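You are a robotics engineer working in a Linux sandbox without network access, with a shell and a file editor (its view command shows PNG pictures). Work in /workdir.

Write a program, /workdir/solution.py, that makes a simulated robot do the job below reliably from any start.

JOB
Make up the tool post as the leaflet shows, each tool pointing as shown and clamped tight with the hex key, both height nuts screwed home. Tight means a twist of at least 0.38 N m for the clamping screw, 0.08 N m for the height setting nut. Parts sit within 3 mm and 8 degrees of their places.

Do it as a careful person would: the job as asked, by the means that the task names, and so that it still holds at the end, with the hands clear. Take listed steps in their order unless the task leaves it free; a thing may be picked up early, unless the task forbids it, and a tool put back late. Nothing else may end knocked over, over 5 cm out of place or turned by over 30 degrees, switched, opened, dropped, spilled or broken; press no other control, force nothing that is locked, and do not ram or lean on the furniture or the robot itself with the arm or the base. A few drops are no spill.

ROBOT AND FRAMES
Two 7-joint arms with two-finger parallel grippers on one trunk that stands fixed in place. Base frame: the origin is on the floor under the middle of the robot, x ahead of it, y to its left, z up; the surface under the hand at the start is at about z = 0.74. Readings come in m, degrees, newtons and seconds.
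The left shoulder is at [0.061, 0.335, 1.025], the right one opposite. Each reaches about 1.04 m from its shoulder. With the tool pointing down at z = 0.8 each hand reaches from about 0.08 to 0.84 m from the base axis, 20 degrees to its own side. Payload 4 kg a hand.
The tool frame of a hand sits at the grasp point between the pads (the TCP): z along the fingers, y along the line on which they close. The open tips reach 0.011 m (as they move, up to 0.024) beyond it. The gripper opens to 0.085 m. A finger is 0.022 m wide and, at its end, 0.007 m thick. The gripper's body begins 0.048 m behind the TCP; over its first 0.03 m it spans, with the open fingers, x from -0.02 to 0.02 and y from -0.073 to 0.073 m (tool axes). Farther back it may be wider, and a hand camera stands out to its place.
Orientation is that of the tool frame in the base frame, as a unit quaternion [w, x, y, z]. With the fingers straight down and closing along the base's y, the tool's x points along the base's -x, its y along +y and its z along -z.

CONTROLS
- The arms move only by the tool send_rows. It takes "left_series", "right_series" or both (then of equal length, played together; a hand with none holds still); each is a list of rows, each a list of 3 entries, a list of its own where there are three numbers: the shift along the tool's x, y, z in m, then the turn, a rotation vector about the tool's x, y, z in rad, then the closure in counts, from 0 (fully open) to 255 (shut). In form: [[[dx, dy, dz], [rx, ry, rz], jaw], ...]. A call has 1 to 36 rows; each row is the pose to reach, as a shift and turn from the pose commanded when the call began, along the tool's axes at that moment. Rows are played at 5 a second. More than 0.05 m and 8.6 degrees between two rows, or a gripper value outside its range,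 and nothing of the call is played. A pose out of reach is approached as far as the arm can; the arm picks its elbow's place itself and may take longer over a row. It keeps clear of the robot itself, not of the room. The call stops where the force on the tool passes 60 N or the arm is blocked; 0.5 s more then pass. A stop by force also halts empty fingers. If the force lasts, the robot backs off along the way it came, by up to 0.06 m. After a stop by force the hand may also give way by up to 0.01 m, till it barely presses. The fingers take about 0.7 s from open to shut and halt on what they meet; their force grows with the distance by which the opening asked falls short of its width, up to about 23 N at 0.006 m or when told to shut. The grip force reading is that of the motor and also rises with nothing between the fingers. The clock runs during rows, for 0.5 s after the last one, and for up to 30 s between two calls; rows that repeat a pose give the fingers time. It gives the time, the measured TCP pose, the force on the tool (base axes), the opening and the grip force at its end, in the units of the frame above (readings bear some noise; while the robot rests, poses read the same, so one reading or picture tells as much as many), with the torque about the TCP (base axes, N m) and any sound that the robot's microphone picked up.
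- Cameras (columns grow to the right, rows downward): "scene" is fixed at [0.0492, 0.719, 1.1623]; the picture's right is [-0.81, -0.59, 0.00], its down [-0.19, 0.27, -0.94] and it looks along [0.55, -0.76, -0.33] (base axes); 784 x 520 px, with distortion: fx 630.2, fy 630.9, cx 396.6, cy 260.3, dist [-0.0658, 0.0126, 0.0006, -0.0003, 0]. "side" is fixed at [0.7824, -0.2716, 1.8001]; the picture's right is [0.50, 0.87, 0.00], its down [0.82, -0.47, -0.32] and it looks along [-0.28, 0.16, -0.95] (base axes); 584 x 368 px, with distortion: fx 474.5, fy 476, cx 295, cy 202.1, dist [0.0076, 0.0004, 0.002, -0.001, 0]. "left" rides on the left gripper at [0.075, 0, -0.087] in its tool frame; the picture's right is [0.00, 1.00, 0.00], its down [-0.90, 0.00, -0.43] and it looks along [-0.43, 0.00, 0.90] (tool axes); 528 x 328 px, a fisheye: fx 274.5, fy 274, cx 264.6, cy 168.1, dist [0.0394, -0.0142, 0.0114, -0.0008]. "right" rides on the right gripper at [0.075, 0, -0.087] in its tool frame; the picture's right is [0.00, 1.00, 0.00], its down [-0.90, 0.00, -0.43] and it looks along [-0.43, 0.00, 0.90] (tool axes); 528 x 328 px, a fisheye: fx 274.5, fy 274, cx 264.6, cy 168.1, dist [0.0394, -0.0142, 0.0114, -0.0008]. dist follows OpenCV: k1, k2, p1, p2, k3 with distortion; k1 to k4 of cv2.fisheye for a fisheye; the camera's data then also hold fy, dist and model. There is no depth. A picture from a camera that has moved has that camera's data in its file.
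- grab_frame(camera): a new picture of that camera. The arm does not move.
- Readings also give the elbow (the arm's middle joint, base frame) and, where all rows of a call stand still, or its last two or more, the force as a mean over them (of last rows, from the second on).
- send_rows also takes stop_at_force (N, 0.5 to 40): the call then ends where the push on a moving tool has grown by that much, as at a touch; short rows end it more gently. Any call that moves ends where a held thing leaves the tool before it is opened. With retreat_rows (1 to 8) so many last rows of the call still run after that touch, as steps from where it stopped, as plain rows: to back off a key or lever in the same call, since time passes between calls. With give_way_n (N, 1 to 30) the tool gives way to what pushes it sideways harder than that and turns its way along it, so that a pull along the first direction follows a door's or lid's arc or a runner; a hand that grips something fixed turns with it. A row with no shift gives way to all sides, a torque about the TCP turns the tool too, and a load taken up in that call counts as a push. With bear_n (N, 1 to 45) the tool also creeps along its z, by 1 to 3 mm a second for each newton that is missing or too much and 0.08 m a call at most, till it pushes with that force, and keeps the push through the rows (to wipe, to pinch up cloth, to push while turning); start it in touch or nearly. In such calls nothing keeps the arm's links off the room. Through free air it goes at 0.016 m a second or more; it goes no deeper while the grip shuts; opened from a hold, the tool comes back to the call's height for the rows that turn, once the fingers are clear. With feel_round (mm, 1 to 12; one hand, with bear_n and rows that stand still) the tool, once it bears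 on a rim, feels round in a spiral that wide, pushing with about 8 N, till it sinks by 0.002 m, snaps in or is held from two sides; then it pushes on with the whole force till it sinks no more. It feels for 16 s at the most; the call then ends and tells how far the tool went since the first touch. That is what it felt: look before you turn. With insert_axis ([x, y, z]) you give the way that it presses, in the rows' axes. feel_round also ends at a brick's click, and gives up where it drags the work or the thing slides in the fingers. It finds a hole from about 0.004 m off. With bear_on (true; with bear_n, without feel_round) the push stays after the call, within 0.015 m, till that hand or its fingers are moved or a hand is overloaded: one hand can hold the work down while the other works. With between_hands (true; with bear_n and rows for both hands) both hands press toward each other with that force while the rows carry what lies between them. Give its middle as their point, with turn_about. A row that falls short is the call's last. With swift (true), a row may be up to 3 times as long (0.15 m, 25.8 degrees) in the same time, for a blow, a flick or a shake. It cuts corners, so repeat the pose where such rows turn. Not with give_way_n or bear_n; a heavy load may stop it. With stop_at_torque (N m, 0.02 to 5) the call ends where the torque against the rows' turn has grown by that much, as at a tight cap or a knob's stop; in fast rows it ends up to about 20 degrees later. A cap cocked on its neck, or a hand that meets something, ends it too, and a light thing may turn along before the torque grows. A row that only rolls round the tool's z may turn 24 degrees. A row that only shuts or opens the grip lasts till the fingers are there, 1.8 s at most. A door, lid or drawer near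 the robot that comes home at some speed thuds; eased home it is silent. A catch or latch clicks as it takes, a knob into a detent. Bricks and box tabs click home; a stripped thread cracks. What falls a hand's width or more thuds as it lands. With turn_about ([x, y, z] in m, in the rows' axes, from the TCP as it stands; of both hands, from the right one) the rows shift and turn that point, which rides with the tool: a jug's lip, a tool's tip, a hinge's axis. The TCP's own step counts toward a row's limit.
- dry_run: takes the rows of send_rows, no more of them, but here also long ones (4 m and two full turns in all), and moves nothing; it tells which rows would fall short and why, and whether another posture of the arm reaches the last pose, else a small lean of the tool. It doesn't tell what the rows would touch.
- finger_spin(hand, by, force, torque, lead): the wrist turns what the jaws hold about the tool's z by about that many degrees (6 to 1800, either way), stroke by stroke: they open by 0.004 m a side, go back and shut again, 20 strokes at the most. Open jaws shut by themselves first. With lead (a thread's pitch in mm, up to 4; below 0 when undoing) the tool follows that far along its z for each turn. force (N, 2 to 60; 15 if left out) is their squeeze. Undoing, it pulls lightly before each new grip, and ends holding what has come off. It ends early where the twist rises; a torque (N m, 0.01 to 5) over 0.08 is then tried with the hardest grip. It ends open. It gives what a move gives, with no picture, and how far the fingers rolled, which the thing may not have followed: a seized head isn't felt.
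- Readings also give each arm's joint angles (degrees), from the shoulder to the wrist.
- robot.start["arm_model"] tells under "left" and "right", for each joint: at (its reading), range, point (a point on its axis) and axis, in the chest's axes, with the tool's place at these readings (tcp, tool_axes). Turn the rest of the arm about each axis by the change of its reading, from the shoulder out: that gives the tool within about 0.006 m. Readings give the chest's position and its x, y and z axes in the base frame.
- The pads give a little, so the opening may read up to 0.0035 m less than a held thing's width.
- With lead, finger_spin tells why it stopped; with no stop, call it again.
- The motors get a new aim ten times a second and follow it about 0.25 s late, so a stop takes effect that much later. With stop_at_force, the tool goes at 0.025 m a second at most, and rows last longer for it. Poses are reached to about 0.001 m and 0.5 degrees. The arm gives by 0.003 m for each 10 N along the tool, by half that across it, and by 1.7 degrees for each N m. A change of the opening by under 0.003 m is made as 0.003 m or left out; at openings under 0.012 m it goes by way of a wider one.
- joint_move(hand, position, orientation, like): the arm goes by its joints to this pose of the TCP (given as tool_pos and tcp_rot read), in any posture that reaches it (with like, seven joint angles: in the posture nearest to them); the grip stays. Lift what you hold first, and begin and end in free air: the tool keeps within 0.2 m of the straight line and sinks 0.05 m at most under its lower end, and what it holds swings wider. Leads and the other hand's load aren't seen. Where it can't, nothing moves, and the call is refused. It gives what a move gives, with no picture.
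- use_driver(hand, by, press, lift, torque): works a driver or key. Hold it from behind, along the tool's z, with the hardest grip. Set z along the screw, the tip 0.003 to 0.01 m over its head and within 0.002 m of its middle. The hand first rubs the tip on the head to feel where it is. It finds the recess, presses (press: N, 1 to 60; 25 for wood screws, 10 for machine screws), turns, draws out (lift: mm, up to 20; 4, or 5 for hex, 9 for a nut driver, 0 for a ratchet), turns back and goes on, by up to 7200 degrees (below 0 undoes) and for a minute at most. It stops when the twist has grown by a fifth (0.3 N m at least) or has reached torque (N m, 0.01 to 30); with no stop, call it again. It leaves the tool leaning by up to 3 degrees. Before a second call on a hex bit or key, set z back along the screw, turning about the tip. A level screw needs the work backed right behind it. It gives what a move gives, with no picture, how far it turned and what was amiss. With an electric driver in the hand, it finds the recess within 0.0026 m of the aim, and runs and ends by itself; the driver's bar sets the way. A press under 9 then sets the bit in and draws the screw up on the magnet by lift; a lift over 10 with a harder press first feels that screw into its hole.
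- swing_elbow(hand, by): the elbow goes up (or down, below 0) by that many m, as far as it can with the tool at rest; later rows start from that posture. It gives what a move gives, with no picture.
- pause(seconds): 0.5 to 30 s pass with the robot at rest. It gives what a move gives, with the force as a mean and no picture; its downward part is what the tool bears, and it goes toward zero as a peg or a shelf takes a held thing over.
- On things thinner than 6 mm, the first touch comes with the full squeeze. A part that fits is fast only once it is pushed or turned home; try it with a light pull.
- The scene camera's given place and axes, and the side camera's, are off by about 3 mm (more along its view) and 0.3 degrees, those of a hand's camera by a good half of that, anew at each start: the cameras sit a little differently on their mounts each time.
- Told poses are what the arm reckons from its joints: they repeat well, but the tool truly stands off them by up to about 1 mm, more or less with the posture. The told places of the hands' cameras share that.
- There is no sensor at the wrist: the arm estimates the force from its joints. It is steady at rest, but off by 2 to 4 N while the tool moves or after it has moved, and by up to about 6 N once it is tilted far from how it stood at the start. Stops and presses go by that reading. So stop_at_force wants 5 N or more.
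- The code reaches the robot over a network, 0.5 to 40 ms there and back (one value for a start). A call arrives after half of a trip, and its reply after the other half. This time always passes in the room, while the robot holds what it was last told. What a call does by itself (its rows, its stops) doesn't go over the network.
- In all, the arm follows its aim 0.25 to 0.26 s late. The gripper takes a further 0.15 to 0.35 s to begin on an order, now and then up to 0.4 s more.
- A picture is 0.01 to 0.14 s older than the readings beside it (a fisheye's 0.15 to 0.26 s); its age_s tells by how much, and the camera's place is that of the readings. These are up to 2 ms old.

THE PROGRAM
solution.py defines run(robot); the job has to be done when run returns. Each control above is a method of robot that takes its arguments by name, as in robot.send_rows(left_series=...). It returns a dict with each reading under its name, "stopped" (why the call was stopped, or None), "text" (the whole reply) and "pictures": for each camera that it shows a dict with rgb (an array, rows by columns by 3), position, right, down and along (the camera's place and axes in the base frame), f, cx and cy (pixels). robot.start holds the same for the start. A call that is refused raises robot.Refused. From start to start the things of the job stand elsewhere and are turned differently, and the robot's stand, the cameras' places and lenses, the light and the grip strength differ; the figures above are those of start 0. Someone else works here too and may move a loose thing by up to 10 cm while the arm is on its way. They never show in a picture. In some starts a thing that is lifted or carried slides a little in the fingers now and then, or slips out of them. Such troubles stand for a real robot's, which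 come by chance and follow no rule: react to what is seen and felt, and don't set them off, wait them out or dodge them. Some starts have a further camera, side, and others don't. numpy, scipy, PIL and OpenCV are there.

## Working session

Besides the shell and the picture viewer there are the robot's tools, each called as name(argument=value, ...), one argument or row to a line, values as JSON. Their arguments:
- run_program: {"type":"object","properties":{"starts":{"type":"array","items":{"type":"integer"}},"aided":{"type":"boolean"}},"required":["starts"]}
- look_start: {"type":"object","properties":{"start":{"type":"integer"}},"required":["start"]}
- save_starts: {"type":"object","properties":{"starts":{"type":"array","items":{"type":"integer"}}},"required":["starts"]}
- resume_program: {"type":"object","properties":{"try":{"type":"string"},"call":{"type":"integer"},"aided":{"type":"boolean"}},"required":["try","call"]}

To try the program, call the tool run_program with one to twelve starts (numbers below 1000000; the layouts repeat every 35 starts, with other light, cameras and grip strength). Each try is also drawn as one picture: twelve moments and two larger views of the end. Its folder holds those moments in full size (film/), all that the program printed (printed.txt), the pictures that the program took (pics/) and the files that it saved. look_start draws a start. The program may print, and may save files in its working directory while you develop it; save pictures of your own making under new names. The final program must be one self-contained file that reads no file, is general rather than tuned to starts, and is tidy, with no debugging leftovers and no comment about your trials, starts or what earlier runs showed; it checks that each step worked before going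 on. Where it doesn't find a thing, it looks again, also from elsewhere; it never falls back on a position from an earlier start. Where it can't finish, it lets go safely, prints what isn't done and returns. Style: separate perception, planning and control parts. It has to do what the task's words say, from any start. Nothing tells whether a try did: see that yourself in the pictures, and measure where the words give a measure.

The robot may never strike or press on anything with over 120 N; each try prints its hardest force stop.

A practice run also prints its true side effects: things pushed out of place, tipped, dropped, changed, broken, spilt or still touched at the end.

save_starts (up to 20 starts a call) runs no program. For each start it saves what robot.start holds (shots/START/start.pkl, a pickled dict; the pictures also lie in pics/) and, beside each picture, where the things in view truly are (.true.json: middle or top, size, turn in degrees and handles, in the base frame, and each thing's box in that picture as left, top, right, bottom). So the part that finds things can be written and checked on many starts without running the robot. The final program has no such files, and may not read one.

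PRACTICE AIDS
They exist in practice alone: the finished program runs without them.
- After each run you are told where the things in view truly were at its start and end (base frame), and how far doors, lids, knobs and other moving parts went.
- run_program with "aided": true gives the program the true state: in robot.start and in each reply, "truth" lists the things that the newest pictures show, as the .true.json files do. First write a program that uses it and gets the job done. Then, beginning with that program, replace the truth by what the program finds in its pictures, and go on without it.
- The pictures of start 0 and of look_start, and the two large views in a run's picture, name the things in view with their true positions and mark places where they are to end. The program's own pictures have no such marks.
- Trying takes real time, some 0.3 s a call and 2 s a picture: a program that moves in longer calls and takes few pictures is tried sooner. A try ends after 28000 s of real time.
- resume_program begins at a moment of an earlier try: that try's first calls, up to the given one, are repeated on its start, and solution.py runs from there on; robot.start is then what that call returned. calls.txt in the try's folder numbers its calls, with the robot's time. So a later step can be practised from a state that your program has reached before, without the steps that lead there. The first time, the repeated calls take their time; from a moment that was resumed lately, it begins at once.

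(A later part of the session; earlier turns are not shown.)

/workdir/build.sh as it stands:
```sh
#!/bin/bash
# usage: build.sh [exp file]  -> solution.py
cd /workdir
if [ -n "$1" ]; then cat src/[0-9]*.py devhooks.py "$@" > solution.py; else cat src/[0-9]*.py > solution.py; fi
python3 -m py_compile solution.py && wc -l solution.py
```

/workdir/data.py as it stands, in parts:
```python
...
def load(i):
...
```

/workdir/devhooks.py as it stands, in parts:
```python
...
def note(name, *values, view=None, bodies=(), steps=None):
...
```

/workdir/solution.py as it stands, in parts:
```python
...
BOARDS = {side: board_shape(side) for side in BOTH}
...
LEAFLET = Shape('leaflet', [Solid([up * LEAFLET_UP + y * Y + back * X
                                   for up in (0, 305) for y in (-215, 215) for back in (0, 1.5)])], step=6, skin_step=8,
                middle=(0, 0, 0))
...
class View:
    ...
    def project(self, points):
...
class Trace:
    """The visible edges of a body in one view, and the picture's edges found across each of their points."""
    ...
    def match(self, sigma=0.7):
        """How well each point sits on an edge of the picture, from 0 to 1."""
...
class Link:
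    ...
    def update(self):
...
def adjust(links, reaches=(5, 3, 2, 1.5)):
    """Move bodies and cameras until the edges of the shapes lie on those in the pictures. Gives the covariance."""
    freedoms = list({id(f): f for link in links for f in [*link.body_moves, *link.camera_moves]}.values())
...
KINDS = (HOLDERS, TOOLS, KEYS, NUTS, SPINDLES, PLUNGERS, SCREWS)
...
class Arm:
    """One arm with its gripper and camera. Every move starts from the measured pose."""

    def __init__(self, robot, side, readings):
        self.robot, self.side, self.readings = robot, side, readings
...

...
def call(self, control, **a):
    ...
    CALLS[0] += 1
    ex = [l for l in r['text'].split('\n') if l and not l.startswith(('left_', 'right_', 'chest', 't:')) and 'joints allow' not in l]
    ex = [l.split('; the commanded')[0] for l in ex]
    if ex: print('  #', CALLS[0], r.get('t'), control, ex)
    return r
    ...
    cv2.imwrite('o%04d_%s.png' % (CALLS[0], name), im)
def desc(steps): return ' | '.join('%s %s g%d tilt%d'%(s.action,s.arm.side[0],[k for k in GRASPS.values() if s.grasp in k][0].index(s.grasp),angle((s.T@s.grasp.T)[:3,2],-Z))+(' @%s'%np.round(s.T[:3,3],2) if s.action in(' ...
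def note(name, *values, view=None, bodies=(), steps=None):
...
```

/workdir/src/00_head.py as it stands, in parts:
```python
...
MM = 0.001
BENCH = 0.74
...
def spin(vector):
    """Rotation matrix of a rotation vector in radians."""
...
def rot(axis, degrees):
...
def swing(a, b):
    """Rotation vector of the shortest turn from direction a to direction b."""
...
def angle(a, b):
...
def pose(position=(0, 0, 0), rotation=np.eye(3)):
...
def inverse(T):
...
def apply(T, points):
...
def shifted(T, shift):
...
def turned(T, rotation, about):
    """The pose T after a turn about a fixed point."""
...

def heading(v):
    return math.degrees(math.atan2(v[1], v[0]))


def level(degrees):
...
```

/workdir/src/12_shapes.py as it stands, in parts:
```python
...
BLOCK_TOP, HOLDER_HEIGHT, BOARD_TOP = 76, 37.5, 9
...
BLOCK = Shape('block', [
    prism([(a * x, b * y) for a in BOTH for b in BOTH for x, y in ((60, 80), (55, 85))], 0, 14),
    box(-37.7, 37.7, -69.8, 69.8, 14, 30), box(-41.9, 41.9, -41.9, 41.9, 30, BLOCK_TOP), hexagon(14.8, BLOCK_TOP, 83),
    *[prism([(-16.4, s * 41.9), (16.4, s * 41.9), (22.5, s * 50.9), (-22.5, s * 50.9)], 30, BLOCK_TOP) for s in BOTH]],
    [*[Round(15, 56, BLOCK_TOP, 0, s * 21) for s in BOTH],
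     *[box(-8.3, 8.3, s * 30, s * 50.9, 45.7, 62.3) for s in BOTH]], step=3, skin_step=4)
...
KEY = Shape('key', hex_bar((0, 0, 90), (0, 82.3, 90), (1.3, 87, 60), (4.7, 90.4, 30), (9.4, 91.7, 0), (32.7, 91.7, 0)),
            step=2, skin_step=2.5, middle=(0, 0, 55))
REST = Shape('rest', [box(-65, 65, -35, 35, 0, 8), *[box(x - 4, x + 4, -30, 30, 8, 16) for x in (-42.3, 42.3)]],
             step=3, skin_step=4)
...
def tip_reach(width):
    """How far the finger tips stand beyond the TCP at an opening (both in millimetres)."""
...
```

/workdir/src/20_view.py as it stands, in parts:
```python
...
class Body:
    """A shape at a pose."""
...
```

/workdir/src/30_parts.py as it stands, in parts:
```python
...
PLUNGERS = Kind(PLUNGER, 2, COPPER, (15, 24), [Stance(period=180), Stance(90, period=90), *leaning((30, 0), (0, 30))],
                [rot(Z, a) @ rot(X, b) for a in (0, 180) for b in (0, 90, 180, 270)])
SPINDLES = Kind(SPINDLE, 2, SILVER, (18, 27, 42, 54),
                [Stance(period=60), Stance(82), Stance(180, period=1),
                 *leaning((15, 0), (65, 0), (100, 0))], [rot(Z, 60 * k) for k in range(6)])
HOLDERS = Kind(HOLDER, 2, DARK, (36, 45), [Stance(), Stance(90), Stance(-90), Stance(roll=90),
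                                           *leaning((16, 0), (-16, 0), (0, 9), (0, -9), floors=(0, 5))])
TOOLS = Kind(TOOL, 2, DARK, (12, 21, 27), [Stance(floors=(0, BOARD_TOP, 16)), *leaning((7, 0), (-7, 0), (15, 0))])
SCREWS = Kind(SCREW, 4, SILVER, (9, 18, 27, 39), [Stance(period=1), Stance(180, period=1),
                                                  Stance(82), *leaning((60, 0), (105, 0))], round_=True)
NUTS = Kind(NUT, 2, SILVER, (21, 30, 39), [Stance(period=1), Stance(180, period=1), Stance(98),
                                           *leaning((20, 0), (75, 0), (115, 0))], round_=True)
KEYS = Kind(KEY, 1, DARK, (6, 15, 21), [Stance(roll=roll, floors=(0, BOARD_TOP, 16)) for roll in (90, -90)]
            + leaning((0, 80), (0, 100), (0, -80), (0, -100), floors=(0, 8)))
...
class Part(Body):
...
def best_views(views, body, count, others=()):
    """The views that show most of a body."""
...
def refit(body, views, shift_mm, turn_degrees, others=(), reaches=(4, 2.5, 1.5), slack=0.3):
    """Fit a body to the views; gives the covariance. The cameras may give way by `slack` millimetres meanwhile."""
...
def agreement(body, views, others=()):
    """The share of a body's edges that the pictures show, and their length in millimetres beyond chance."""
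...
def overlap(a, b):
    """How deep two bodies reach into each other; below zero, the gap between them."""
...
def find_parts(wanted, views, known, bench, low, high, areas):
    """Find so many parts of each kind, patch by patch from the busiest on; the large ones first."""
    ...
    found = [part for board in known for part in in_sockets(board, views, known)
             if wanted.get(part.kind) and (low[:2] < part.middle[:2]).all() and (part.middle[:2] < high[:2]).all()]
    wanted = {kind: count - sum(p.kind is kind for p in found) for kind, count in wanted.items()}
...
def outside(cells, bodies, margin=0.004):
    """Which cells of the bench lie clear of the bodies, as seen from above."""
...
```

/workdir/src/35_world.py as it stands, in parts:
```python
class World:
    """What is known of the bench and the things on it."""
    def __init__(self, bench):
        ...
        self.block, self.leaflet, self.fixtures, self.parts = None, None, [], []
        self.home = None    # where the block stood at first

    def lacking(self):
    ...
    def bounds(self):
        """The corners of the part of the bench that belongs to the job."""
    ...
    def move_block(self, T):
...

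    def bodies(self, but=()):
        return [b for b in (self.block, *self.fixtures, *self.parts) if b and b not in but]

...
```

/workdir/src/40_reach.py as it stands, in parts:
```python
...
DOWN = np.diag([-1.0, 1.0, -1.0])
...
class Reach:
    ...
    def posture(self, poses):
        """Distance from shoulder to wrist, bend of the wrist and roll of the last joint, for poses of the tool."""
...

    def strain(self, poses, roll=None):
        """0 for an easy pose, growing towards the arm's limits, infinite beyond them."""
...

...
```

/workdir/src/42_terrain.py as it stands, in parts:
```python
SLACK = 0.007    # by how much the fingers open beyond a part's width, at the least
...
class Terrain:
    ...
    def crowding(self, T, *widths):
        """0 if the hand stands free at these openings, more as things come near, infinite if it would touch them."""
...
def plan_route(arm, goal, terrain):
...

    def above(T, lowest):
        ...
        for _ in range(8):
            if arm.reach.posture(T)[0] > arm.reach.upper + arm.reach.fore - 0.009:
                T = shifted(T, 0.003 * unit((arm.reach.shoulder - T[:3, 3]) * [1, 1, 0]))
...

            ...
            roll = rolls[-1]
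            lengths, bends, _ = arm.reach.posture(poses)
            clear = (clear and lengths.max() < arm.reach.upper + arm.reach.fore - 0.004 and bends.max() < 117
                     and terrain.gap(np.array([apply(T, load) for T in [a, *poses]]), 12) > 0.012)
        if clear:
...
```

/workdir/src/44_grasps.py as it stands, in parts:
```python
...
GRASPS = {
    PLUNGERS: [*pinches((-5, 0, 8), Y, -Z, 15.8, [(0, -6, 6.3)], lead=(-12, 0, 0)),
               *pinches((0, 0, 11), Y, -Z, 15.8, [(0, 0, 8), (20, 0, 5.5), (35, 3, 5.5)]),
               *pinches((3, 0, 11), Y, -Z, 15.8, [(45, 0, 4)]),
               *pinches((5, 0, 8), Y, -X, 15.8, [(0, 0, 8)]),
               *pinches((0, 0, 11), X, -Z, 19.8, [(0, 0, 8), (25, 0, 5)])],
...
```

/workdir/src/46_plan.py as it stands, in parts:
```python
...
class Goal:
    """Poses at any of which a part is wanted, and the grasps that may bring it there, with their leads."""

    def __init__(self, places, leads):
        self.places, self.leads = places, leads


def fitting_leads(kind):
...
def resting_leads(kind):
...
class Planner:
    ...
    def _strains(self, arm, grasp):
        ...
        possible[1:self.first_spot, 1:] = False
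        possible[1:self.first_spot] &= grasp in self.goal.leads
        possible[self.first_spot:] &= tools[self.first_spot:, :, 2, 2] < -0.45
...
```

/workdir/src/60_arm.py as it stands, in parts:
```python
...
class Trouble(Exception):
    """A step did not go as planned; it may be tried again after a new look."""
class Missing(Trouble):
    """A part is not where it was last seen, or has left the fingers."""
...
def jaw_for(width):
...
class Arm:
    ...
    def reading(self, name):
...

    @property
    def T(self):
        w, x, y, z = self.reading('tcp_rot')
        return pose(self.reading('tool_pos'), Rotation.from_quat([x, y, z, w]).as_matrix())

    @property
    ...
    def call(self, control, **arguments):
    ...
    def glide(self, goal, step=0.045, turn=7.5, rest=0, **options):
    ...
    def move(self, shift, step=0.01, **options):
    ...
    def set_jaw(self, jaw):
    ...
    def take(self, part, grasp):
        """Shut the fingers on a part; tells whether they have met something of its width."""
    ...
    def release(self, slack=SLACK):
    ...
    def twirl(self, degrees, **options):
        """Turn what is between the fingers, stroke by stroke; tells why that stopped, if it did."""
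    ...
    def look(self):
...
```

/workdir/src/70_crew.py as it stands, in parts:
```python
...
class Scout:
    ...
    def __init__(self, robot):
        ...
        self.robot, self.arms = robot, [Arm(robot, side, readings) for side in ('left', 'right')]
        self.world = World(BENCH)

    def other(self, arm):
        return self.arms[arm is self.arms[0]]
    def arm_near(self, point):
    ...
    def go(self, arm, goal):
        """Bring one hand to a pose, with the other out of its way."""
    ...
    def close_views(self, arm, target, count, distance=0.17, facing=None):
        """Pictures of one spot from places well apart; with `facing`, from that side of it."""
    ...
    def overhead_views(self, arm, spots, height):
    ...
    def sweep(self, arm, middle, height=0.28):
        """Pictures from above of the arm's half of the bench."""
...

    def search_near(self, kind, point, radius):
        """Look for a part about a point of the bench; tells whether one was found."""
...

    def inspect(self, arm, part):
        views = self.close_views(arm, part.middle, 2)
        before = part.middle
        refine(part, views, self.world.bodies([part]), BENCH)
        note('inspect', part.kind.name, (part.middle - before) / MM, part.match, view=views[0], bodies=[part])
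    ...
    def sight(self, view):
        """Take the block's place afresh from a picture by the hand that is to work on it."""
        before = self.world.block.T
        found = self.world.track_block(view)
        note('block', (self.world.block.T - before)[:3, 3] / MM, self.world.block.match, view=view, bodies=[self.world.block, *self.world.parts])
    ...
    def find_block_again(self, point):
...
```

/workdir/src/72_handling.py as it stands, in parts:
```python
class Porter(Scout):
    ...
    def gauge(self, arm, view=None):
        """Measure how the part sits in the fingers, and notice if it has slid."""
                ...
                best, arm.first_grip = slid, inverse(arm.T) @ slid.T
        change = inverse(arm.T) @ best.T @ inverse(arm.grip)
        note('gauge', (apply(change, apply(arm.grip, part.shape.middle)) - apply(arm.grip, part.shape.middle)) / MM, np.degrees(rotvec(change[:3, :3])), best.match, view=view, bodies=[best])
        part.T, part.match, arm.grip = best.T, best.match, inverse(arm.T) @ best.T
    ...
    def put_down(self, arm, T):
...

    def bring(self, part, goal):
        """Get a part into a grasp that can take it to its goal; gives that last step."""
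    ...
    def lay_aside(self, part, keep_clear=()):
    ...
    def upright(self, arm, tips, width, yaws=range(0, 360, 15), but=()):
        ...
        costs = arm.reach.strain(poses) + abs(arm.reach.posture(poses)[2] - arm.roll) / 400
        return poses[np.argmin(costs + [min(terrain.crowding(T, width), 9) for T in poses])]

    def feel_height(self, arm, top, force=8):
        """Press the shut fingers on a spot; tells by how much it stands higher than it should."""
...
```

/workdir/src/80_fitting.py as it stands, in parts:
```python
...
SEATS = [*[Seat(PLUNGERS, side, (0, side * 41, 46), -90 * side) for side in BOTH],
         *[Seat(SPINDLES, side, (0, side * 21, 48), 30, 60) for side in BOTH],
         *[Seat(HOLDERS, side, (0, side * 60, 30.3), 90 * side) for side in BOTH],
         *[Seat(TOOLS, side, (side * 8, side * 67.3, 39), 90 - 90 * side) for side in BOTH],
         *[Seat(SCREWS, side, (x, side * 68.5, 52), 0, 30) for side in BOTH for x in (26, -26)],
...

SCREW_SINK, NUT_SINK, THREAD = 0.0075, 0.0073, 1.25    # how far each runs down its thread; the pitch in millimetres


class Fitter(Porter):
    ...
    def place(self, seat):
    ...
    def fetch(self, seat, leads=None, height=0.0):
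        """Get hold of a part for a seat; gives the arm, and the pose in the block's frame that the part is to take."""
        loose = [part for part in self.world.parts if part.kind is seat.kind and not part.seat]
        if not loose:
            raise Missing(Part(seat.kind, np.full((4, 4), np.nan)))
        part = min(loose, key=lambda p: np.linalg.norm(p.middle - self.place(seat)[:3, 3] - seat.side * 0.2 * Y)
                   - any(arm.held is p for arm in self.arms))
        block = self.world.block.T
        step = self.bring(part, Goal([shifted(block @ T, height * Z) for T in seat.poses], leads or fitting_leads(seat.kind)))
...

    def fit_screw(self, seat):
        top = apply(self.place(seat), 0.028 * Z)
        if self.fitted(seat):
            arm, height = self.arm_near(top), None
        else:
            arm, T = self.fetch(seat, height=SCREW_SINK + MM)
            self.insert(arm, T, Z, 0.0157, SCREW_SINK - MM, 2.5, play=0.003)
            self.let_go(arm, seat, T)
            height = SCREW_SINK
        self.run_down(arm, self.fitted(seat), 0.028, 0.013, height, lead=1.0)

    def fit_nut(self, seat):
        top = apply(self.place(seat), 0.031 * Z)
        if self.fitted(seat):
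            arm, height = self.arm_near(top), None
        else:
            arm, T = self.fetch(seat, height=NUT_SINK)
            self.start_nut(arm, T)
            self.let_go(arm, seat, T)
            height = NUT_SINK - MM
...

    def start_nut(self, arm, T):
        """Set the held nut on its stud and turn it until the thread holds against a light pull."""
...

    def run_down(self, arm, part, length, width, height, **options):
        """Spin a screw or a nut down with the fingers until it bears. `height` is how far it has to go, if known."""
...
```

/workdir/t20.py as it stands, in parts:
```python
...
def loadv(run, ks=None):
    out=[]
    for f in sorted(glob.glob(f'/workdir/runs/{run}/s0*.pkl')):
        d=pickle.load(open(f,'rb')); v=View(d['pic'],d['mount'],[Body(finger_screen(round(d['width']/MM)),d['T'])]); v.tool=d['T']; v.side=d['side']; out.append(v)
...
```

```bash
cd /workdir; ./build.sh; cat dev.py; python3 t23.py 2>&1 | cut -c1-260
```

```text
2206 solution.py
import pickle,sys,glob,json,time,inspect
from mont import mont
for f in sorted(glob.glob('/workdir/src/[0-9]*.py')): exec(compile(open(f).read(),f,'exec'))
np.set_printoptions(precision=4,suppress=True,linewidth=160)
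def q2R(q): return Rotation.from_quat([q[1], q[2], q[3], q[0]]).as_matrix()
def V(f,mount=np.eye(4)): return View(pickle.load(open(f,'rb'))['pic'],mount)
def rect(v,o,ex,ey,xr,yr,ppm=6,gamma=0.6,grid=10):
    xs=np.arange(xr[0]*ppm,xr[1]*ppm)/ppm; ys=np.arange(yr[1]*ppm,yr[0]*ppm,-1)/ppm
    P=np.array(o)+xs[None,:,None]*1e-3*np.array(ex)+ys[:,None,None]*1e-3*np.array(ey)
    uv=v.project(P).astype(np.float32)
    im=cv2.remap(v.rgb[:,:,::-1].copy(),uv[...,0],uv[...,1],cv2.INTER_CUBIC)
    im=(255*(im/255.)**gamma).astype(np.uint8); g=im.copy()
    for x in range(-300,300,grid):
        if xr[0]<=x<xr[1]:
            c=int((x-xr[0])*ppm); g[:,c]=(0,0,255) if x==0 else (0,255,0); cv2.putText(im,str(x),(c+1,im.shape[0]-3),0,0.35,(0,0,255),1)
        if yr[0]<x<=yr[1]:
            c=int((yr[1]-x)*ppm); g[c]=(0,0,255) if x==0 else (0,255,0); cv2.putText(im,str(x),(1,c-2),0,0.35,(0,0,255),1)
    return cv2.addWeighted(im,0.75,g,0.25,0)
def overlay(v,bodies,size=400,focus=None,gamma=0.7,pad=1.25,half=None):
    focus=bodies[0] if focus is None else focus
    uv=v.project(apply(focus.T,focus.shape.corners)); c=(uv.min(0)+uv.max(0))/2; h=half or max((uv.max(0)-uv.min(0)).max()/2*pad,20)
    s=size/2/h; M=np.array([[s,0,size/2-s*c[0]],[0,s,size/2-s*c[1]]])
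    im=cv2.warpAffine(v.rgb[:,:,::-1].copy(),M,(size,size),flags=cv2.INTER_CUBIC); im=(255*(im/255.)**gamma).astype(np.uint8)
    for b in bodies:
        t=Trace(b,v,2,[o for o in bodies if o is not b]); m=t.match()
        for p,k in zip(t.pixels,m): cv2.circle(im,tuple(np.round((s*(p-c)+size/2)*16).astype(int).tolist()),16,(0,int(255*k),int(255*(1-k))),-1,cv2.LINE_AA,4)
    return im
def truth(i):
    T={}
    for f in glob.glob(f'/workdir/shots/{i%35}/pics/*.true.json'):
        for t in json.load(open(f))['things']: T[(t['name'],tuple(t['centre']))]=t
    return list(T.values())
0.8 [0.636, 0.67, 0.7, 0.724, 0.742, 0.758]
0.84 [0.628, 0.664, 0.692, 0.716, 0.736, 0.752]
0.86 [0.624, 0.66, 0.688, 0.712, 0.732, 0.748]
0.89 [0.616, 0.652, 0.68, 0.706, 0.726, 0.74]
0 no block
1 no block
2 no block
3 no block
4 no block
5 [0.605, 0.03] -90.0 
6 no block
7 no block
8 no block
9 no block
10 no block
11 no block
12 no block
13 no block
14 no block
15 no block
16 no block
17 no block
18 no block
19 no block
20 no block
21 no block
22 no block
23 no block
24 no block
25 no block
26 no block
27 no block
28 no block
29 [0.655, -0.02] -90.0 
30 no block
31 no block
32 no block
33 no block
34 no block
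```

```bash
cd /workdir; python3 - <<'E' 2>&1 | cut -c1-330
exec(open('t20.py').read())
import json
def things(k):
    out={}
    for f in glob.glob(f'/workdir/shots/{k}/pics/*.true.json'):
        for t in json.load(open(f))['things']: out[(t['name'],tuple(t['centre']))]=t
    return list(out.values())
print(sorted({t['name'] for k in range(35) for t in things(k)}))
for k in range(35):
    T=things(k); b=[t for t in T if 'post' in t['name'] or 'block' in t['name']]
    pl=[t for t in T if 'board' in t['name'] or 'tray' in t['name']]
    print(k,[(t['name'],t['centre'][:2],t['yaw']) for t in b], [(t['name'][-8:],t['centre'][:2],t['yaw']) for t in T if 'key' in t['name']], [(t['centre'][:2],t['yaw']) for t in pl])
E
```

```text
['cam spindle', 'clamping screw', 'first holder board', 'height setting nut', 'hex key rest', 'large hex key', 'locking plunger', 'second holder board', 'spare tool holder', 'spare turning tool', 'tool post block']
0 [] [(' hex key', [0.482, -0.057], -95.0)] [([0.605, 0.225], -90.0)]
1 [] [(' hex key', [0.462, -0.041], -111.0), ('key rest', [0.462, -0.041], -111.0)] []
2 [] [(' hex key', [0.459, 0.053], -87.0)] [([0.602, 0.261], -97.0)]
3 [] [] [([0.606, -0.162], -91.0), ([0.605, 0.325], -90.0)]
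4 [] [(' hex key', [0.47, 0.073], -82.0)] [([0.605, 0.275], -90.0)]
5 [('tool post block', [0.605, 0.03], -90.0)] [] [([0.555, 0.275], -90.0)]
6 [] [(' hex key', [0.521, -0.021], -64.0)] [([0.649, -0.256], -89.0)]
7 [] [] [([0.555, -0.365], -90.0), ([0.555, 0.125], -90.0)]
8 [] [(' hex key', [0.507, 0.042], -105.0)] [([0.655, -0.215], -90.0)]
9 [] [(' hex key', [0.513, -0.16], -110.0)] [([0.656, 0.12], -87.0)]
10 [] [(' hex key', [0.53, 0.023], -64.0), ('key rest', [0.53, 0.023], -64.0)] []
11 [] [(' hex key', [0.464, 0.031], -100.0)] [([0.605, -0.215], -90.0)]
12 [] [(' hex key', [0.475, 0.009], -85.0)] [([0.605, -0.215], -90.0)]
13 [] [(' hex key', [0.486, 0.015], -79.0)] [([0.605, 0.275], -90.0)]
14 [] [(' hex key', [0.527, -0.018], -66.0)] [([0.655, 0.225], -90.0)]
15 [] [] [([0.555, 0.275], -90.0), ([0.555, -0.215], -90.0)]
16 [] [(' hex key', [0.539, -0.007], -84.0)] [([0.646, 0.276], -87.0)]
17 [] [(' hex key', [0.586, 0.019], -90.0), ('key rest', [0.586, 0.019], -90.0)] []
18 [] [(' hex key', [0.527, 0.064], -95.0), ('key rest', [0.527, 0.064], -95.0)] []
19 [] [(' hex key', [0.58, 0.08], -90.0), ('key rest', [0.58, 0.08], -90.0)] []
20 [] [(' hex key', [0.492, -0.129], -121.0), ('key rest', [0.492, -0.129], -121.0)] []
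21 [] [(' hex key', [0.585, 0.124], -79.0)] [([0.705, -0.165], -90.0)]
22 [] [(' hex key', [0.576, -0.004], -87.0)] [([0.705, -0.265], -90.0)]
23 [] [(' hex key', [0.548, 0.048], -57.0)] [([0.655, 0.275], -90.0)]
24 [] [(' hex key', [0.454, 0.049], -78.0)] [([0.605, 0.275], -90.0)]
25 [] [(' hex key', [0.461, -0.074], -97.0)] [([0.605, -0.365], -90.0)]
26 [] [(' hex key', [0.46, -0.114], -107.0)] [([0.605, -0.315], -90.0)]
27 [] [(' hex key', [0.53, 0.08], -90.0), ('key rest', [0.53, 0.08], -90.0)] []
28 [] [(' hex key', [0.587, -0.095], -73.0), ('key rest', [0.587, -0.095], -73.0)] []
29 [('tool post block', [0.655, -0.02], -90.0)] [] [([0.605, 0.225], -90.0)]
30 [] [(' hex key', [0.412, -0.04], -70.0)] [([0.57, -0.263], -89.0)]
31 [] [(' hex key', [0.472, -0.097], -111.0)] [([0.605, -0.315], -90.0)]
32 [] [(' hex key', [0.42, -0.057], -74.0)] [([0.555, 0.175], -90.0)]
33 [] [(' hex key', [0.536, 0.049], -92.0)] [([0.655, -0.215], -90.0)]
34 [] [(' hex key', [0.51, -0.061], -96.0)] [([0.655, -0.315], -90.0)]
```

```bash
cd /workdir; python3 - <<'E'
import re
def sub(path, old, new, count=1):
    s=open(path).read(); assert old in s, (path, old); open(path,'w').write(s.replace(old,new,count))
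# scout
s=open('src/70_crew.py').read()
a=s.index('    def search_near(');b=s.index('    def inspect(')
s=s[:a]+'''    def loose(self):
        return [part for part in self.world.parts if not part.seat and all(arm.held is not part for arm in self.arms)]

    def look_over(self, views, low, high):
        """Between two corners, forget the loose parts that the views do not show, and look for all that are lacking."""
        world = self.world
        for part in self.loose():
            others = world.bodies([part])
            if between(part.middle, low, high) and agreement(part, best_views(views, part, 4, others), others)[0] < 0.33:
                note('gone', part.kind.name, part.middle / MM)
                world.parts.remove(part)
        found = world.find_parts(world.lacking(), views, low, high)
        world.parts += found
        note('found', [(p.kind.name, p.middle / MM, round(p.match, 2)) for p in found], {k.name: n for k, n in world.lacking().items() if n})

    def search_near(self, point, radius):
        arm = self.arm_near(point)
        spots = [(point + radius / 2 * level(a))[:2] for a in (45, 135, 225, 315)]
        views = self.overhead_views(arm, spots, 0.16 + radius / 2)
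        views += self.close_views(arm, np.r_[point[:2], BENCH], 2, 0.16 + radius / 2)
        self.look_over(views, point - radius, point + radius)

    def search_all(self):
        """Look over the whole bench again, each time from other places."""
        self.searches += 1
        middle = self.world.home[:3, 3] + 0.04 * level(137 * self.searches)
        self.look_over([view for arm in self.arms for view in self.sweep(arm, middle, 0.23)], *self.world.bounds())

'''+s[b:]
s=s.replace("        self.world = World(BENCH)\n\n    def other","        self.world, self.searches = World(BENCH), 0\n\n    def other")
s=s.replace("        before = part.middle\n","        before = part.middle    # dev\n").replace("        before = self.world.block.T\n","        before = self.world.block.T    # dev\n")
open('src/70_crew.py','w').write(s)
sub('src/30_parts.py','''             if wanted.get(part.kind) and (low[:2] < part.middle[:2]).all() and (part.middle[:2] < high[:2]).all()]''','''             if wanted.get(part.kind) and between(part.middle, low, high)]''')
sub('src/00_head.py','''def heading(v):''','''def between(point, low, high):
    """Whether a point lies between two corners, as seen from above."""
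    return (low[:2] < point[:2]).all() and (point[:2] < high[:2]).all()


def heading(v):''')
sub('src/72_handling.py',"        change = inverse(arm.T) @ best.T @ inverse(arm.grip)\n","        change = inverse(arm.T) @ best.T @ inverse(arm.grip)    # dev\n")
sub('src/35_world.py',"        self.home = None    # where the block stood at first\n","        self.home = None    # where the block stood at first\n")
sub('src/35_world.py',"    def bodies(self, but=()):",'''    @property
    def rest(self):
        return next((body for body in self.fixtures if body.shape is REST), None)

    def bodies(self, but=()):''')
# fitting
s=open('src/80_fitting.py').read()
s=s.replace('''        loose = [part for part in self.world.parts if part.kind is seat.kind and not part.seat]
        if not loose:
            raise Missing(Part(seat.kind, np.full((4, 4), np.nan)))
        part = min(loose, key=lambda p: np.linalg.norm(p.middle - self.place(seat)[:3, 3] - seat.side * 0.2 * Y)
                   - any(arm.held is p for arm in self.arms))
''','''        part = self.spare(seat.kind, self.place(seat)[:3, 3] + seat.side * 0.2 * Y)
''')
a=s.index('    def fit_screw(');b=s.index('    def start_nut(')
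s=s[:a]+'''    def fit_screw(self, seat):
        height = None
        if not self.fitted(seat):
            arm, T = self.fetch(seat, height=SCREW_SINK + MM)
            self.insert(arm, T, Z, 0.0157, SCREW_SINK - MM, 2.5, play=0.003)
            self.let_go(arm, seat, T)
            height = SCREW_SINK
        self.run_down(self.fitted(seat), height, 0.0045, lead=1.0)

    def fit_nut(self, seat):
        height = None
        if not self.fitted(seat):
            arm, T = self.fetch(seat, height=NUT_SINK)
            self.start_nut(arm, T)
            self.let_go(arm, seat, T)
            height = NUT_SINK - MM
        self.run_down(self.fitted(seat), height, 0.007, lead=THREAD, torque=0.17)

'''+s[b:]
a=s.index('    def run_down(')
s=s[:a]+'''    def run_down(self, part, height, depth, **options):
        """Spin a screw or a nut down with the finger tips, `depth` below its top, until it bears.

        `height` is how far it has to go, if that is known.
        """
        width, length = GRASPS[part.kind][0].width + SLACK, part.shape.corners[:, 2].max()
        for _ in range(4):
            top, stopped = apply(self.place(part.seat), length * Z), None
            arm = self.arm_near(top)
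            if height is not None:
                grip = self.upright(arm, top + (height - depth) * Z, width, but=[part])
                there = [a for a in self.arms if angle(a.T[:3, 2], -Z) < 5 and a.distance(grip) < 0.004]
                if there:
                    arm = there[0]
                else:
                    self.go(arm, shifted(grip, 0.02 * Z))
                    arm.set_jaw(jaw_for(width))
                    self.sight(arm.look())
                    top, before = apply(self.place(part.seat), length * Z), top
                    arm.push(shifted(grip, top - before), 8)
                stopped = arm.twirl(1500, **options) or arm.twirl(1400, **options)
                arm.move(0.02 * Z)
            height = self.feel_height(arm, top)
            if height < -0.003:
                raise Missing(part)
            if stopped and height < 0.0015:
                return
        raise Trouble(f'the {part.kind.name} did not run down its thread')
'''
open('src/80_fitting.py','w').write(s)
sub('src/72_handling.py','''    def bring(self, part, goal):''','''    def spare(self, kind, point):
        """The part of a kind that is in a hand, or else the loose one nearest to a point."""
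        for _ in range(2):
            parts = [part for part in self.world.parts if part.kind is kind and not part.seat]
            if parts:
                return min(parts, key=lambda part: np.linalg.norm(part.middle - point) + (part in self.loose()))
            self.search_all()
        raise Trouble(f'no {kind.name} is to be seen')

    def bring(self, part, goal):''')
E
cat > src/84_key.py <<'E'


KEY_DOWN = pose(rotation=rot(Y, 90)) @ pose([-0.0327, 0, -0.0917])    # the key, standing on its short end
SOCKET_DEPTH, LEVER, DROOP = 0.0047, 0.04, 3
TIGHT = 0.8    # N m on the key; twice what is asked for, as the arm feels it only roughly


class Tightener(Fitter):
    """Work with the hex key."""

    key_home = None

    def head(self, seat):
        return apply(self.place(seat), 0.028 * Z)

    def key_poses(self, seat, height):
        return [pose(self.head(seat) + height * Z, rot(Z, yaw)) @ KEY_DOWN for yaw in range(0, 360, 15)]

    def can_drive(self, arm, seat):
        return arm.reach.posture(pose(self.head(seat) + 0.065 * Z, DOWN))[0] < arm.reach.upper + arm.reach.fore - 0.011

    def driving_order(self):
        """The screws with the arm for each, so that the key changes hands once at the most."""
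        seats = [seat for seat in SEATS if seat.kind is SCREWS]
        first = self.arm_near(self.world.block.middle)
        if all(self.can_drive(first, seat) for seat in seats):
            return [(seat, first) for seat in seats]
        return [(seat, self.arm_near(self.head(seat))) for seat in sorted(seats, key=lambda seat: self.head(seat)[1])]

    def take_key(self, arm, seat):
        key = self.spare(KEYS, self.head(seat))
        if self.other(arm).held is key and self.other(arm).grasp is GRASPS[KEYS][0]:
            self.return_key()
        if self.key_home is None:
            self.inspect(self.arm_near(key.middle), key)
            self.key_home = key.T
        self.bring(key, Goal(self.key_poses(seat, 0.005), fitting_leads(KEYS), [arm]))

    def return_key(self):
        key = self.spare(KEYS, self.world.block.middle)
        if self.key_home is None:
            return
        if key not in self.loose() or np.linalg.norm(key.middle - apply(self.key_home, KEY.middle)) > 0.02:
            step = self.bring(key, Goal([self.key_home], resting_leads(KEYS)))
            self.put_down(step.arm, step.T)
        self.inspect(self.arm_near(key.middle), key)
        if np.linalg.norm(key.middle - apply(self.key_home, KEY.middle)) > 0.02:
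            raise Trouble('the key does not lie in its place')

    def tighten(self, seat, arm):
        self.take_key(arm, seat)
        self.engage(arm, seat)
        key, axis = arm.held, self.head(seat)
        arm.glide(turned(arm.T, rot(Z, 4), axis), turn=2, rest=2)
        arm.release()
        self.grip_key(arm, key, axis, LEVER)
        twist = self.wrench(arm, axis)
        arm.release()
        self.grip_key(arm, key, axis, 0)
        arm.glide(turned(arm.T, spin(swing(arm.T[:3, 2], -Z)), axis - SOCKET_DEPTH * Z), turn=1.5)
        for turn in (0, 3, -6, 3):
            arm.glide(turned(arm.T, rot(Z, turn), axis), turn=2)
            if not arm.move(0.012 * Z, step=0.002, stop_at_force=9):
                break
        arm.move(0.012 * Z)
        if twist < TIGHT:
            raise Trouble('the key did not get the screw tight')

    def engage(self, arm, seat):
        """Get the key's short end into a screw, and turn as far as a grip on the key's bend can."""
        tools = [T @ arm.grasp.T for T in self.key_poses(seat, 0.02)]
        tool = tools[np.argmin(abs(arm.reach.posture(tools)[2] + 75))]
        self.go(arm, tool)
        view = arm.look()
        self.sight(view)
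        self.gauge(arm, view)
        tip = apply(arm.held.T @ inverse(KEY_DOWN), np.zeros(3))
        if np.linalg.norm(apply(inverse(arm.T), tip)[:2]) > 0.005:
            self.return_key()
            raise Trouble('the key has turned in the fingers')
        arm.move(self.head(seat) + 0.005 * Z - tip, step=0.005, rest=2)
        stopped = arm.call('use_driver', hand=arm.side, by=1800, press=10, lift=5, torque=0.6)['stopped'] or ''
        sunk = self.head(seat) - apply(arm.held.T @ inverse(KEY_DOWN), np.zeros(3))
        note('driven', sunk / MM, arm.roll, arm.force, arm.width / MM)
        if 'twist' not in stopped or sunk[2] < 0.4 * SOCKET_DEPTH or np.linalg.norm(sunk[:2]) > 0.005:
            arm.move(0.02 * Z, step=0.004)
            raise Trouble('the key did not get into the screw')

    def grip_key(self, arm, key, axis, lever):
        """Slide the open fingers along the key that stands in a screw, and shut them so far from its bend."""
        grasp = GRASPS[KEYS][0]
        upright = pose(axis - SOCKET_DEPTH * Z, rot(Z, heading(np.cross(arm.T[:3, 1], -Z)))) @ KEY_DOWN
        across = (upright @ grasp.T)[:3, 1]
        key.T = turned(upright, rot(across, DROOP), axis - SOCKET_DEPTH * Z)
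        goal = key.T @ grasp.T
        if lever:    # the wrist stays over the screw, so that it needs no more reach
            goal = turned(upright @ grasp.T, rot(across, -math.degrees(lever / 0.27)), axis + 0.3 * Z)
        arm.glide(goal, step=0.01, rest=2)
        taken = arm.take(key, grasp)
        note('key grip', lever, arm.width / MM, arm.force, view=arm.look(), bodies=[key])
        if not taken:
            arm.release()
            arm.move(0.03 * Z)
            raise Missing(key)

    def wrench(self, arm, axis):
        """Turn the key by its long arm until the screw holds against it; gives the twist that was felt."""
        start, width, idle = arm.T, arm.width, arm.force
        for turn in np.arange(2.5, 75, 2.5):
            arm.glide(turned(start, rot(Z, -turn), axis), turn=1.5, rest=2)
            pried = np.clip((arm.width - width) / 0.0015, 0, 1)
            twist = np.cross(arm.T[:3, 3] - axis, arm.force - idle)[2] + pried * 0.018 * arm.reading('grasp_force')
            note('wrench', turn, twist, arm.force - idle, arm.width / MM, arm.reading('moment')[2])
            if twist > TIGHT or arm.roll > 172 or np.linalg.norm(arm.force - idle) > 20:
                break
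        arm.glide(turned(arm.T, rot(Z, 12), axis), turn=2, rest=2)
        return twist
E
cat > src/86_shove.py <<'E'


class Mover(Tightener):
    """Drawing the block within reach of an upright hand, and putting it back."""

    rest_home = None

    def shove(self, body, face, distance, width, tilt, depth=0.0):
        """Slide a body along the x axis of `face` with two fingers, which bear on it at that pose `depth` above their tips."""
        way = np.sign(distance)
        bearing = pose(np.array([-11 * way, 0, tip_reach(width / MM)]) * MM - depth * Z)
        touch = face @ pose(rotation=rot(Y, -tilt) @ DOWN) @ inverse(bearing)
        back, terrain = -way * 0.008 * face[:3, 0], self.terrain()
        choices = [(arm, shifted(touch @ pose(rotation=rot(Z, turn)), back)) for arm in self.arms for turn in (0, 180)]
        arm, start = min(choices, key=lambda choice: min(self.terrain([body]).crowding(choice[1], width), 20) + sum(
            choice[0].reach.strain(shifted(choice[1], shift)) for shift in (0.03 * Z, distance * face[:3, 0])))
        arm.jaw = jaw_for(width)
        self.go(arm, shifted(start, 0.03 * Z))
        if arm.push(start, 10, step=0.01) > 0.003:
            arm.move(0.03 * Z)
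            raise Trouble(f'something is in the way of the hand by the {body.shape.name}')
        arm.glide(shifted(start, distance * face[:3, 0] - back), step=0.004, rest=3)
        note('shoved', arm.force, (arm.T - start)[:3, 3] / MM, distance / MM)
        moved = (arm.T - start)[:3, 3] @ face[:3, 0] - way * 0.008
        arm.move(1.5 * back, step=0.005)
        arm.move(0.04 * Z)
        return arm, shifted(body.T, moved * face[:3, 0])

    def shove_block(self, distance):
        world = self.world
        face = world.block.T @ pose(np.array([41.9, 0, BLOCK_TOP] if distance < 0 else [-41.9, 0, 52]) * MM)
        arm, T = self.shove(world.block, face, distance, 0.05, 24, 0.013 * (distance < 0))
        world.move_block(T)
        self.find_block_again(T[:3, 3])

    def shove_rest(self, distance):
        """Slide the key's rest, with the key on it, square to its long sides."""
        world, rest = self.world, self.world.rest
        across = rest.T @ pose(rotation=rot(Z, 90 * np.sign(rest.T[0, 1])))
        arm, T = self.shove(rest, across @ pose([-0.035 * np.sign(distance), 0, 0.003]), distance, 0.05, 0)
        for part in self.loose():
            if overlap(part, rest) > -0.003:
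                part.T = T @ inverse(rest.T) @ part.T
        rest.T = T
        refit(rest, self.close_views(arm, rest.middle, 2, 0.22), (4, 4, 0.1), (0, 0, 3), world.bodies([rest]), (9, 6, 3, 1.5))
        note('rest', (rest.T - T)[:3, 3] / MM, rest.match)

    def shortfall(self):
        """By how much the block stands too far off."""
        seats, block = [seat for seat in SEATS if seat.kind is SCREWS], self.world.block.T
        for pull in np.arange(0, 0.2, 0.003):
            tools = [pose(self.head(seat) + 0.065 * Z - pull * block[:3, 0], DOWN) for seat in seats]
            if all(self.arm_near(T[:3, 3]).reach.stretches_to(T, 0.011) for T in tools):
                return pull
        raise Trouble('the block is out of reach')

    def draw_in(self):
        world = self.world
        for _ in range(3):
            if not self.shortfall():
                return
            pull = self.shortfall() + 0.008
            zone = [Body(BLOCK, world.block.T @ pose(-d * X)) for d in np.arange(pull + 0.015, -0.03, -0.02)]
            push = self.rest_shift(zone[0])
            if push:
                zone += [Body(REST, shifted(world.rest.T, d * X)) for d in (-push - 0.01, 0.03)]
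            for part in self.loose():
                if part.kind is not KEYS and not outside(apply(part.T, part.shape.skin), zone, 0.01).all():
                    self.lay_aside(part, zone)
            if push:
                self.rest_home = world.rest.T if self.rest_home is None else self.rest_home
                self.shove_rest(-push)
            self.shove_block(-pull)
        raise Trouble('the block did not come within reach')

    def rest_shift(self, block):
        """How far the key's rest has to give way to the block."""
        rest = self.world.rest
        if rest is None:
            return 0.0
        corners = apply(inverse(block.T) @ rest.T, REST.skin)
        reach = corners[abs(corners[:, 1]) < 0.09, 0].max(initial=-1) + 0.06
        room = apply(rest.T, REST.corners)[:, 0].min() - self.world.front + 0.015
        return min(reach + 0.005, room) if reach > 0.008 else 0.0

    def push_back(self):
        world = self.world
        for _ in range(3):
            distance = (inverse(world.block.T) @ world.home)[0, 3]
            if distance < 0.02:
                break
            self.shove_block(distance)
        if self.rest_home is not None and np.linalg.norm((self.rest_home - world.rest.T)[:3, 3]) > 0.02:
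            self.shove_rest(np.linalg.norm((self.rest_home - world.rest.T)[:3, 3]))
E
cat > src/90_job.py <<'E'


class Job(Mover):
    """The leaflet's steps in their order, each tried again when it goes wrong."""

    def steps(self):
        fit = {PLUNGERS: self.fit_plunger, SPINDLES: self.fit_spindle, HOLDERS: self.fit_holder, TOOLS: self.fit_tool,
               SCREWS: self.fit_screw, NUTS: self.fit_nut}
        fitting = [(f'fit {seat.name}', functools.partial(fit[seat.kind], seat)) for seat in SEATS]
        return [('find the things', self.survey), ('draw the block within reach', self.draw_in), *fitting[:-2],
                ('tighten the screws', self.tighten_all), ('put the key back', self.return_key), *fitting[-2:],
                ('put the block back', self.push_back)]

    def tighten_all(self):
        for seat, arm in self.driving_order():
            if not self.fitted(seat).tight:
                if not self.attempt(f'tighten {seat.name}', functools.partial(self.tighten, seat, arm)):
                    raise GivenUp
                self.fitted(seat).tight = True

    def attempt(self, name, action, tries=7):
        """Tells whether the action got done."""
        trouble = None
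        for failures in range(tries):
            note('STEP', name, failures, job=self)
            try:
                if trouble:
                    self.recover(trouble, failures)
                action()
                return True
            except Trouble as error:
                print(f'{name}: {error}')
                trouble = error
        return False

    def recover(self, trouble, failures):
        world = self.world
        if isinstance(trouble, Missing):
            part = trouble.part
            world.parts = [p for p in world.parts if p is not part]
            self.search_near(part.middle, 0.13)
            return
        held = [arm.held for arm in self.arms if arm.held and arm.held.kind is not KEYS]
        if failures % 3 == 0 and world.home is not None:
            for part in held:
                self.lay_aside(part)
            self.search_all()

    def let_be(self):
        """Put down whatever is held, and take both hands away."""
        for arm in self.arms:
            if arm.held:
                self.attempt('put down what is held', self.return_key if arm.held.kind is KEYS else
                             functools.partial(self.lay_aside, arm.held), 2)
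        for arm in self.arms:
            self.attempt(f'take the {arm.side} hand away', functools.partial(self.park, arm), 2)

    def carry_out(self, first=0):
        steps = self.steps()[first:]
        while steps and self.attempt(*steps[0]):
            steps.pop(0)
        self.let_be()
        print('Not done: ' + ', '.join(name for name, _ in steps) if steps else 'The tool post is made up.')


def run(robot):
    Job(robot).carry_out()
E
```

```text
(no output)
```

```bash
cd /workdir; python3 - <<'E'
def sub(path, old, new, count=1):
    s=open(path).read(); assert old in s, (path, old); open(path,'w').write(s.replace(old,new,count))
s=open('src/90_job.py').read()
a=s.index("                ('tighten the screws'");b=s.index('    def attempt(')
s=s[:a]+'''                *[(f'tighten screw {number}', functools.partial(self.tighten, number - 1)) for number in (1, 2, 3, 4)],
                ('put the key back', self.return_key), *fitting[-2:], ('put the block back', self.push_back)]

'''+s[b:]
open('src/90_job.py','w').write(s)
sub('src/84_key.py','''    def can_drive(self, arm, seat):
        return arm.reach.posture(pose(self.head(seat) + 0.065 * Z, DOWN))[0] < arm.reach.upper + arm.reach.fore - 0.011

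    def driving_order(self):
        """The screws with the arm for each, so that the key changes hands once at the most."""
        seats = [seat for seat in SEATS if seat.kind is SCREWS]
        first = self.arm_near(self.world.block.middle)
        if all(self.can_drive(first, seat) for seat in seats):
            return [(seat, first) for seat in seats]
        return [(seat, self.arm_near(self.head(seat))) for seat in sorted(seats, key=lambda seat: self.head(seat)[1])]
''','''    def can_drive(self, arm, seat, shift=0.0):
        return arm.reach.slack(pose(self.head(seat) + 0.065 * Z + shift, DOWN)) > 0.011
''')
sub('src/84_key.py','''    def tighten(self, seat, arm):
        self.take_key(arm, seat)
''','''    def tighten(self, seat):
        """Each screw falls to the arm that is nearer to the block if that one reaches it, so the key seldom changes hands."""
        arm = self.arm_near(self.world.home[:3, 3])
        if not all(self.can_drive(arm, s) for s in SCREW_SEATS if s.side == seat.side):
            arm = self.arm_near(self.head(seat))
        self.take_key(arm, seat)
''')
sub('src/90_job.py','''                *[(f'tighten screw {number}', functools.partial(self.tighten, number - 1)) for number in (1, 2, 3, 4)],
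''','''                *[(f'tighten {seat.name}', functools.partial(self.tighten, seat)) for seat in SCREW_SEATS],
''')
sub('src/80_fitting.py','''
SCREW_SINK,''','''SCREW_SEATS = [seat for seat in SEATS if seat.kind is SCREWS]

SCREW_SINK,''')
sub('src/86_shove.py','''        seats, block = [seat for seat in SEATS if seat.kind is SCREWS], self.world.block.T
        for pull in np.arange(0, 0.2, 0.003):
            tools = [pose(self.head(seat) + 0.065 * Z - pull * block[:3, 0], DOWN) for seat in seats]
            if all(self.arm_near(T[:3, 3]).reach.stretches_to(T, 0.011) for T in tools):
                return pull
''','''        for pull in np.arange(0, 0.2, 0.003):
            shift = -pull * self.world.block.T[:3, 0]
            if all(any(self.can_drive(arm, seat, shift) for arm in self.arms) for seat in SCREW_SEATS):
                return pull
''')
sub('src/86_shove.py',"back, terrain = -way * 0.008 * face[:3, 0], self.terrain()","back, terrain = -way * 0.008 * face[:3, 0], self.terrain([body])")
sub('src/86_shove.py',"min(self.terrain([body]).crowding(","min(terrain.crowding(")
sub('src/40_reach.py','''    def strain(self, poses, roll=None):''','''    def slack(self, poses):
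        """How much farther the arm could stretch."""
        return self.upper + self.fore - self.posture(poses)[0]

    def strain(self, poses, roll=None):''')
sub('src/42_terrain.py',"if arm.reach.posture(T)[0] > arm.reach.upper + arm.reach.fore - 0.009:","if arm.reach.slack(T) < 0.009:")
sub('src/42_terrain.py','''            lengths, bends, _ = arm.reach.posture(poses)
            clear = (clear and lengths.max() < arm.reach.upper + arm.reach.fore - 0.004 and bends.max() < 117
''','''            clear = (clear and arm.reach.slack(poses).min() > 0.004 and arm.reach.posture(poses)[1].max() < 117
''')
sub('src/46_plan.py','''    """Poses at any of which a part is wanted, and the grasps that may bring it there, with their leads."""

    def __init__(self, places, leads):
        self.places, self.leads = places, leads
''','''    """Poses at any of which a part is wanted, the grasps that may bring it there, with their leads, and maybe the arm."""

    def __init__(self, places, leads, arm=None):
        self.places, self.leads, self.arm = places, leads, arm
''')
sub('src/46_plan.py',"possible[1:self.first_spot] &= grasp in self.goal.leads","possible[1:self.first_spot] &= grasp in self.goal.leads and self.goal.arm in (None, arm)")
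sub('src/84_key.py',"fitting_leads(KEYS), [arm]))","fitting_leads(KEYS), arm))")
E
cat > devhooks.py <<'E'


import pickle, time, os, re
np.set_printoptions(precision=2, suppress=True, linewidth=200)
_call = Arm.call
SHOTS = []
CALLS = [0]
T0 = time.time()
def look(self, name=''):
    pic = self.robot.grab_frame(camera=self.side)['pictures'][self.side]
    CALLS[0] += 1
    pickle.dump({'pic': pic, 'side': self.side, 'T': self.T, 'width': self.width, 'name': name, 'mount': self.mount}, open('s%04d.pkl' % CALLS[0], 'wb'))
    v = self.view(pic); v.number = CALLS[0]
    return v
def call(self, control, **a):
    CALLS[0] += 1
    try:
        return _call(self, control, **a)
    except Trouble as e:
        if 'refused' in str(e): CALLS[0] -= 1
        raise
    finally:
        r = self.readings
        ex = [l for l in r['text'].split('\n') if l and not l.startswith(('left_', 'right_', 'chest', 't:')) and 'joints allow' not in l]
        ex = [l.split('; the commanded')[0].replace('the force on the tool changed by as much as was asked', 'force') for l in ex]
        if ex: print('  #', CALLS[0], r.get('t'), control, ex, self.force)
Arm.look, Arm.call = look, call
GLOBALS = {'block': BLOCK, 'rest': REST, 'leaflet': LEAFLET, 'L': BOARDS[1], 'R': BOARDS[-1], **{'shape ' + k.name: k.shape for k in KINDS}, **{'kind ' + k.name: k for k in KINDS},
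           **{s.name: s for s in SEATS}, **{f'grasp {k.name} {i}': g for k in KINDS for i, g in enumerate(GRASPS[k])}}
CLASSES = {c.__name__: c for c in (Job, Arm, World, Body, Part, Reach)}
def save(job, name, step=None):
    ids = {id(v): k for k, v in GLOBALS.items()}; ids[id(job.robot)] = 'robot'; ids.update({id(c): 'class ' + n for n, c in CLASSES.items()}); ids[id(job.arms[0].readings)] = 'readings'
    class P(pickle.Pickler):
        def persistent_id(self, o): return 'view' if isinstance(o, View) else ids.get(id(o))
    with open(name + '.state', 'wb') as f: P(f).dump((job, CALLS[0], step, {k: v for k, v in job.arms[0].readings.items() if k not in ('pictures', 'truth')}))
def restore(robot, path):
    readings = {}
    class U(pickle.Unpickler):
        def persistent_load(self, k): return {'robot': robot, 'view': None, 'readings': readings}[k] if k in ('robot', 'view', 'readings') else CLASSES[k[6:]] if k.startswith('class ') else GLOBALS[k]
    job, CALLS[0], step, old = U(open('/workdir/runs/' + path + '.state', 'rb')).load()
    readings.update(old)
    if robot: readings.update(robot.start)
    for p in job.world.parts: p.views = []
    job.step = step
    return job
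def resume(robot, path, last=None):
    job = restore(robot, path)
    names = [n for n, _ in job.steps()]
    if last:
        steps = job.steps()[:names.index(last) + 1]; job.steps = lambda: steps
    job.carry_out(names.index(job.step))
def show(view, bodies, name, half=None, size=400):
    uv = view.project(apply(bodies[0].T, bodies[0].shape.corners)); c = (uv.min(0) + uv.max(0)) / 2; h = half or max((uv.max(0) - uv.min(0)).max() / 2 * 1.5, 30)
    s = size / 2 / h; M = np.array([[s, 0, size / 2 - s * c[0]], [0, s, size / 2 - s * c[1]]])
    im = cv2.warpAffine(view.rgb[:, :, ::-1].copy(), M, (size, size), flags=cv2.INTER_CUBIC); im = (255 * (im / 255.) ** 0.7).astype(np.uint8)
    for b in bodies[:1] + [b for b in bodies[1:] if np.linalg.norm(b.middle - bodies[0].middle) < 0.12]:
        t = Trace(b, view, 2, [o for o in bodies if o is not b])
        for p, k in zip(t.pixels, t.match()): cv2.circle(im, tuple(np.round((s * (p - c) + size / 2) * 16).astype(int).tolist()), 14, (0, int(255 * k), int(255 * (1 - k))), -1, cv2.LINE_AA, 4)
    cv2.putText(im, '%d %s' % (CALLS[0], name), (3, 14), 0, 0.5, (0, 255, 255), 1)
    cv2.imwrite('o%04d_%s.jpg' % (CALLS[0], name.replace(' ', '_')), im)
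def desc(steps): return ' | '.join('%s %s g%d tilt%d'%(s.action,s.arm.side[0],[k for k in GRASPS.values() if s.grasp in k][0].index(s.grasp),angle((s.T@s.grasp.T)[:3,2],-Z))+(' @%s'%np.round(s.T[:3,3],2) if s.action in('put','pass') else '') for s in steps)
def note(name, *values, view=None, bodies=(), steps=None, job=None):
    if job:
        print('==', CALLS[0], *values, 't', job.arms[0].readings['t'], 'wall', round(time.time() - T0), 'cpu', round(time.process_time()), flush=True)
        steps = vars(job).pop('steps', None); save(job, 'c%04d' % CALLS[0], values[0])
        if steps: job.steps = steps
        return
    print('  ', CALLS[0], name, *[round(float(v), 2) if isinstance(v, (float, np.floating)) else v for v in values], desc(steps) if steps else '', flush=True)
    if view is not None: show(view, bodies, name)
def truth(arm, name, radius=0.12):
    r = arm.robot.grab_frame(camera=arm.side); CALLS[0] += 1
    for t in r.get('truth') or []:
        if name in t['name'] and np.linalg.norm(np.array(t['centre'][:2]) - arm.T[:2, 3]) < radius: print('   truth', t['name'], t['centre'], t['yaw'], t['tilt'])
def nearest(w, kind, xy):
    return min((p for p in w.parts if p.kind is kind), key=lambda p: np.linalg.norm(p.middle[:2] - xy))
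def rel(crew, T): return (inverse(crew.world.block.T) @ T)[:3, 3] / MM
def at(crew, x, y, z, yaw=0): return crew.world.block.T @ pose(np.array([x, y, z]) * MM, rot(Z, yaw))
E
cat > build.sh <<'E'
#!/bin/bash
# usage: build.sh dev [exp files]  -> development solution.py ; build.sh -> final
cd /workdir
if [ -n "$1" ]; then shift; cat src/[0-9]*.py devhooks.py "$@" > solution.py
else cat src/[0-9]*.py | grep -v -E '^\s*note\(|# dev$' > solution.py; fi
python3 -m py_compile solution.py && wc -l solution.py
E
./build.sh dev; python3 -m pyflakes solution.py 2>&1 | head; python3 -c "
import solution as s, time
"
```

```text
2577 solution.py
python3.13: No module named pyflakes
```

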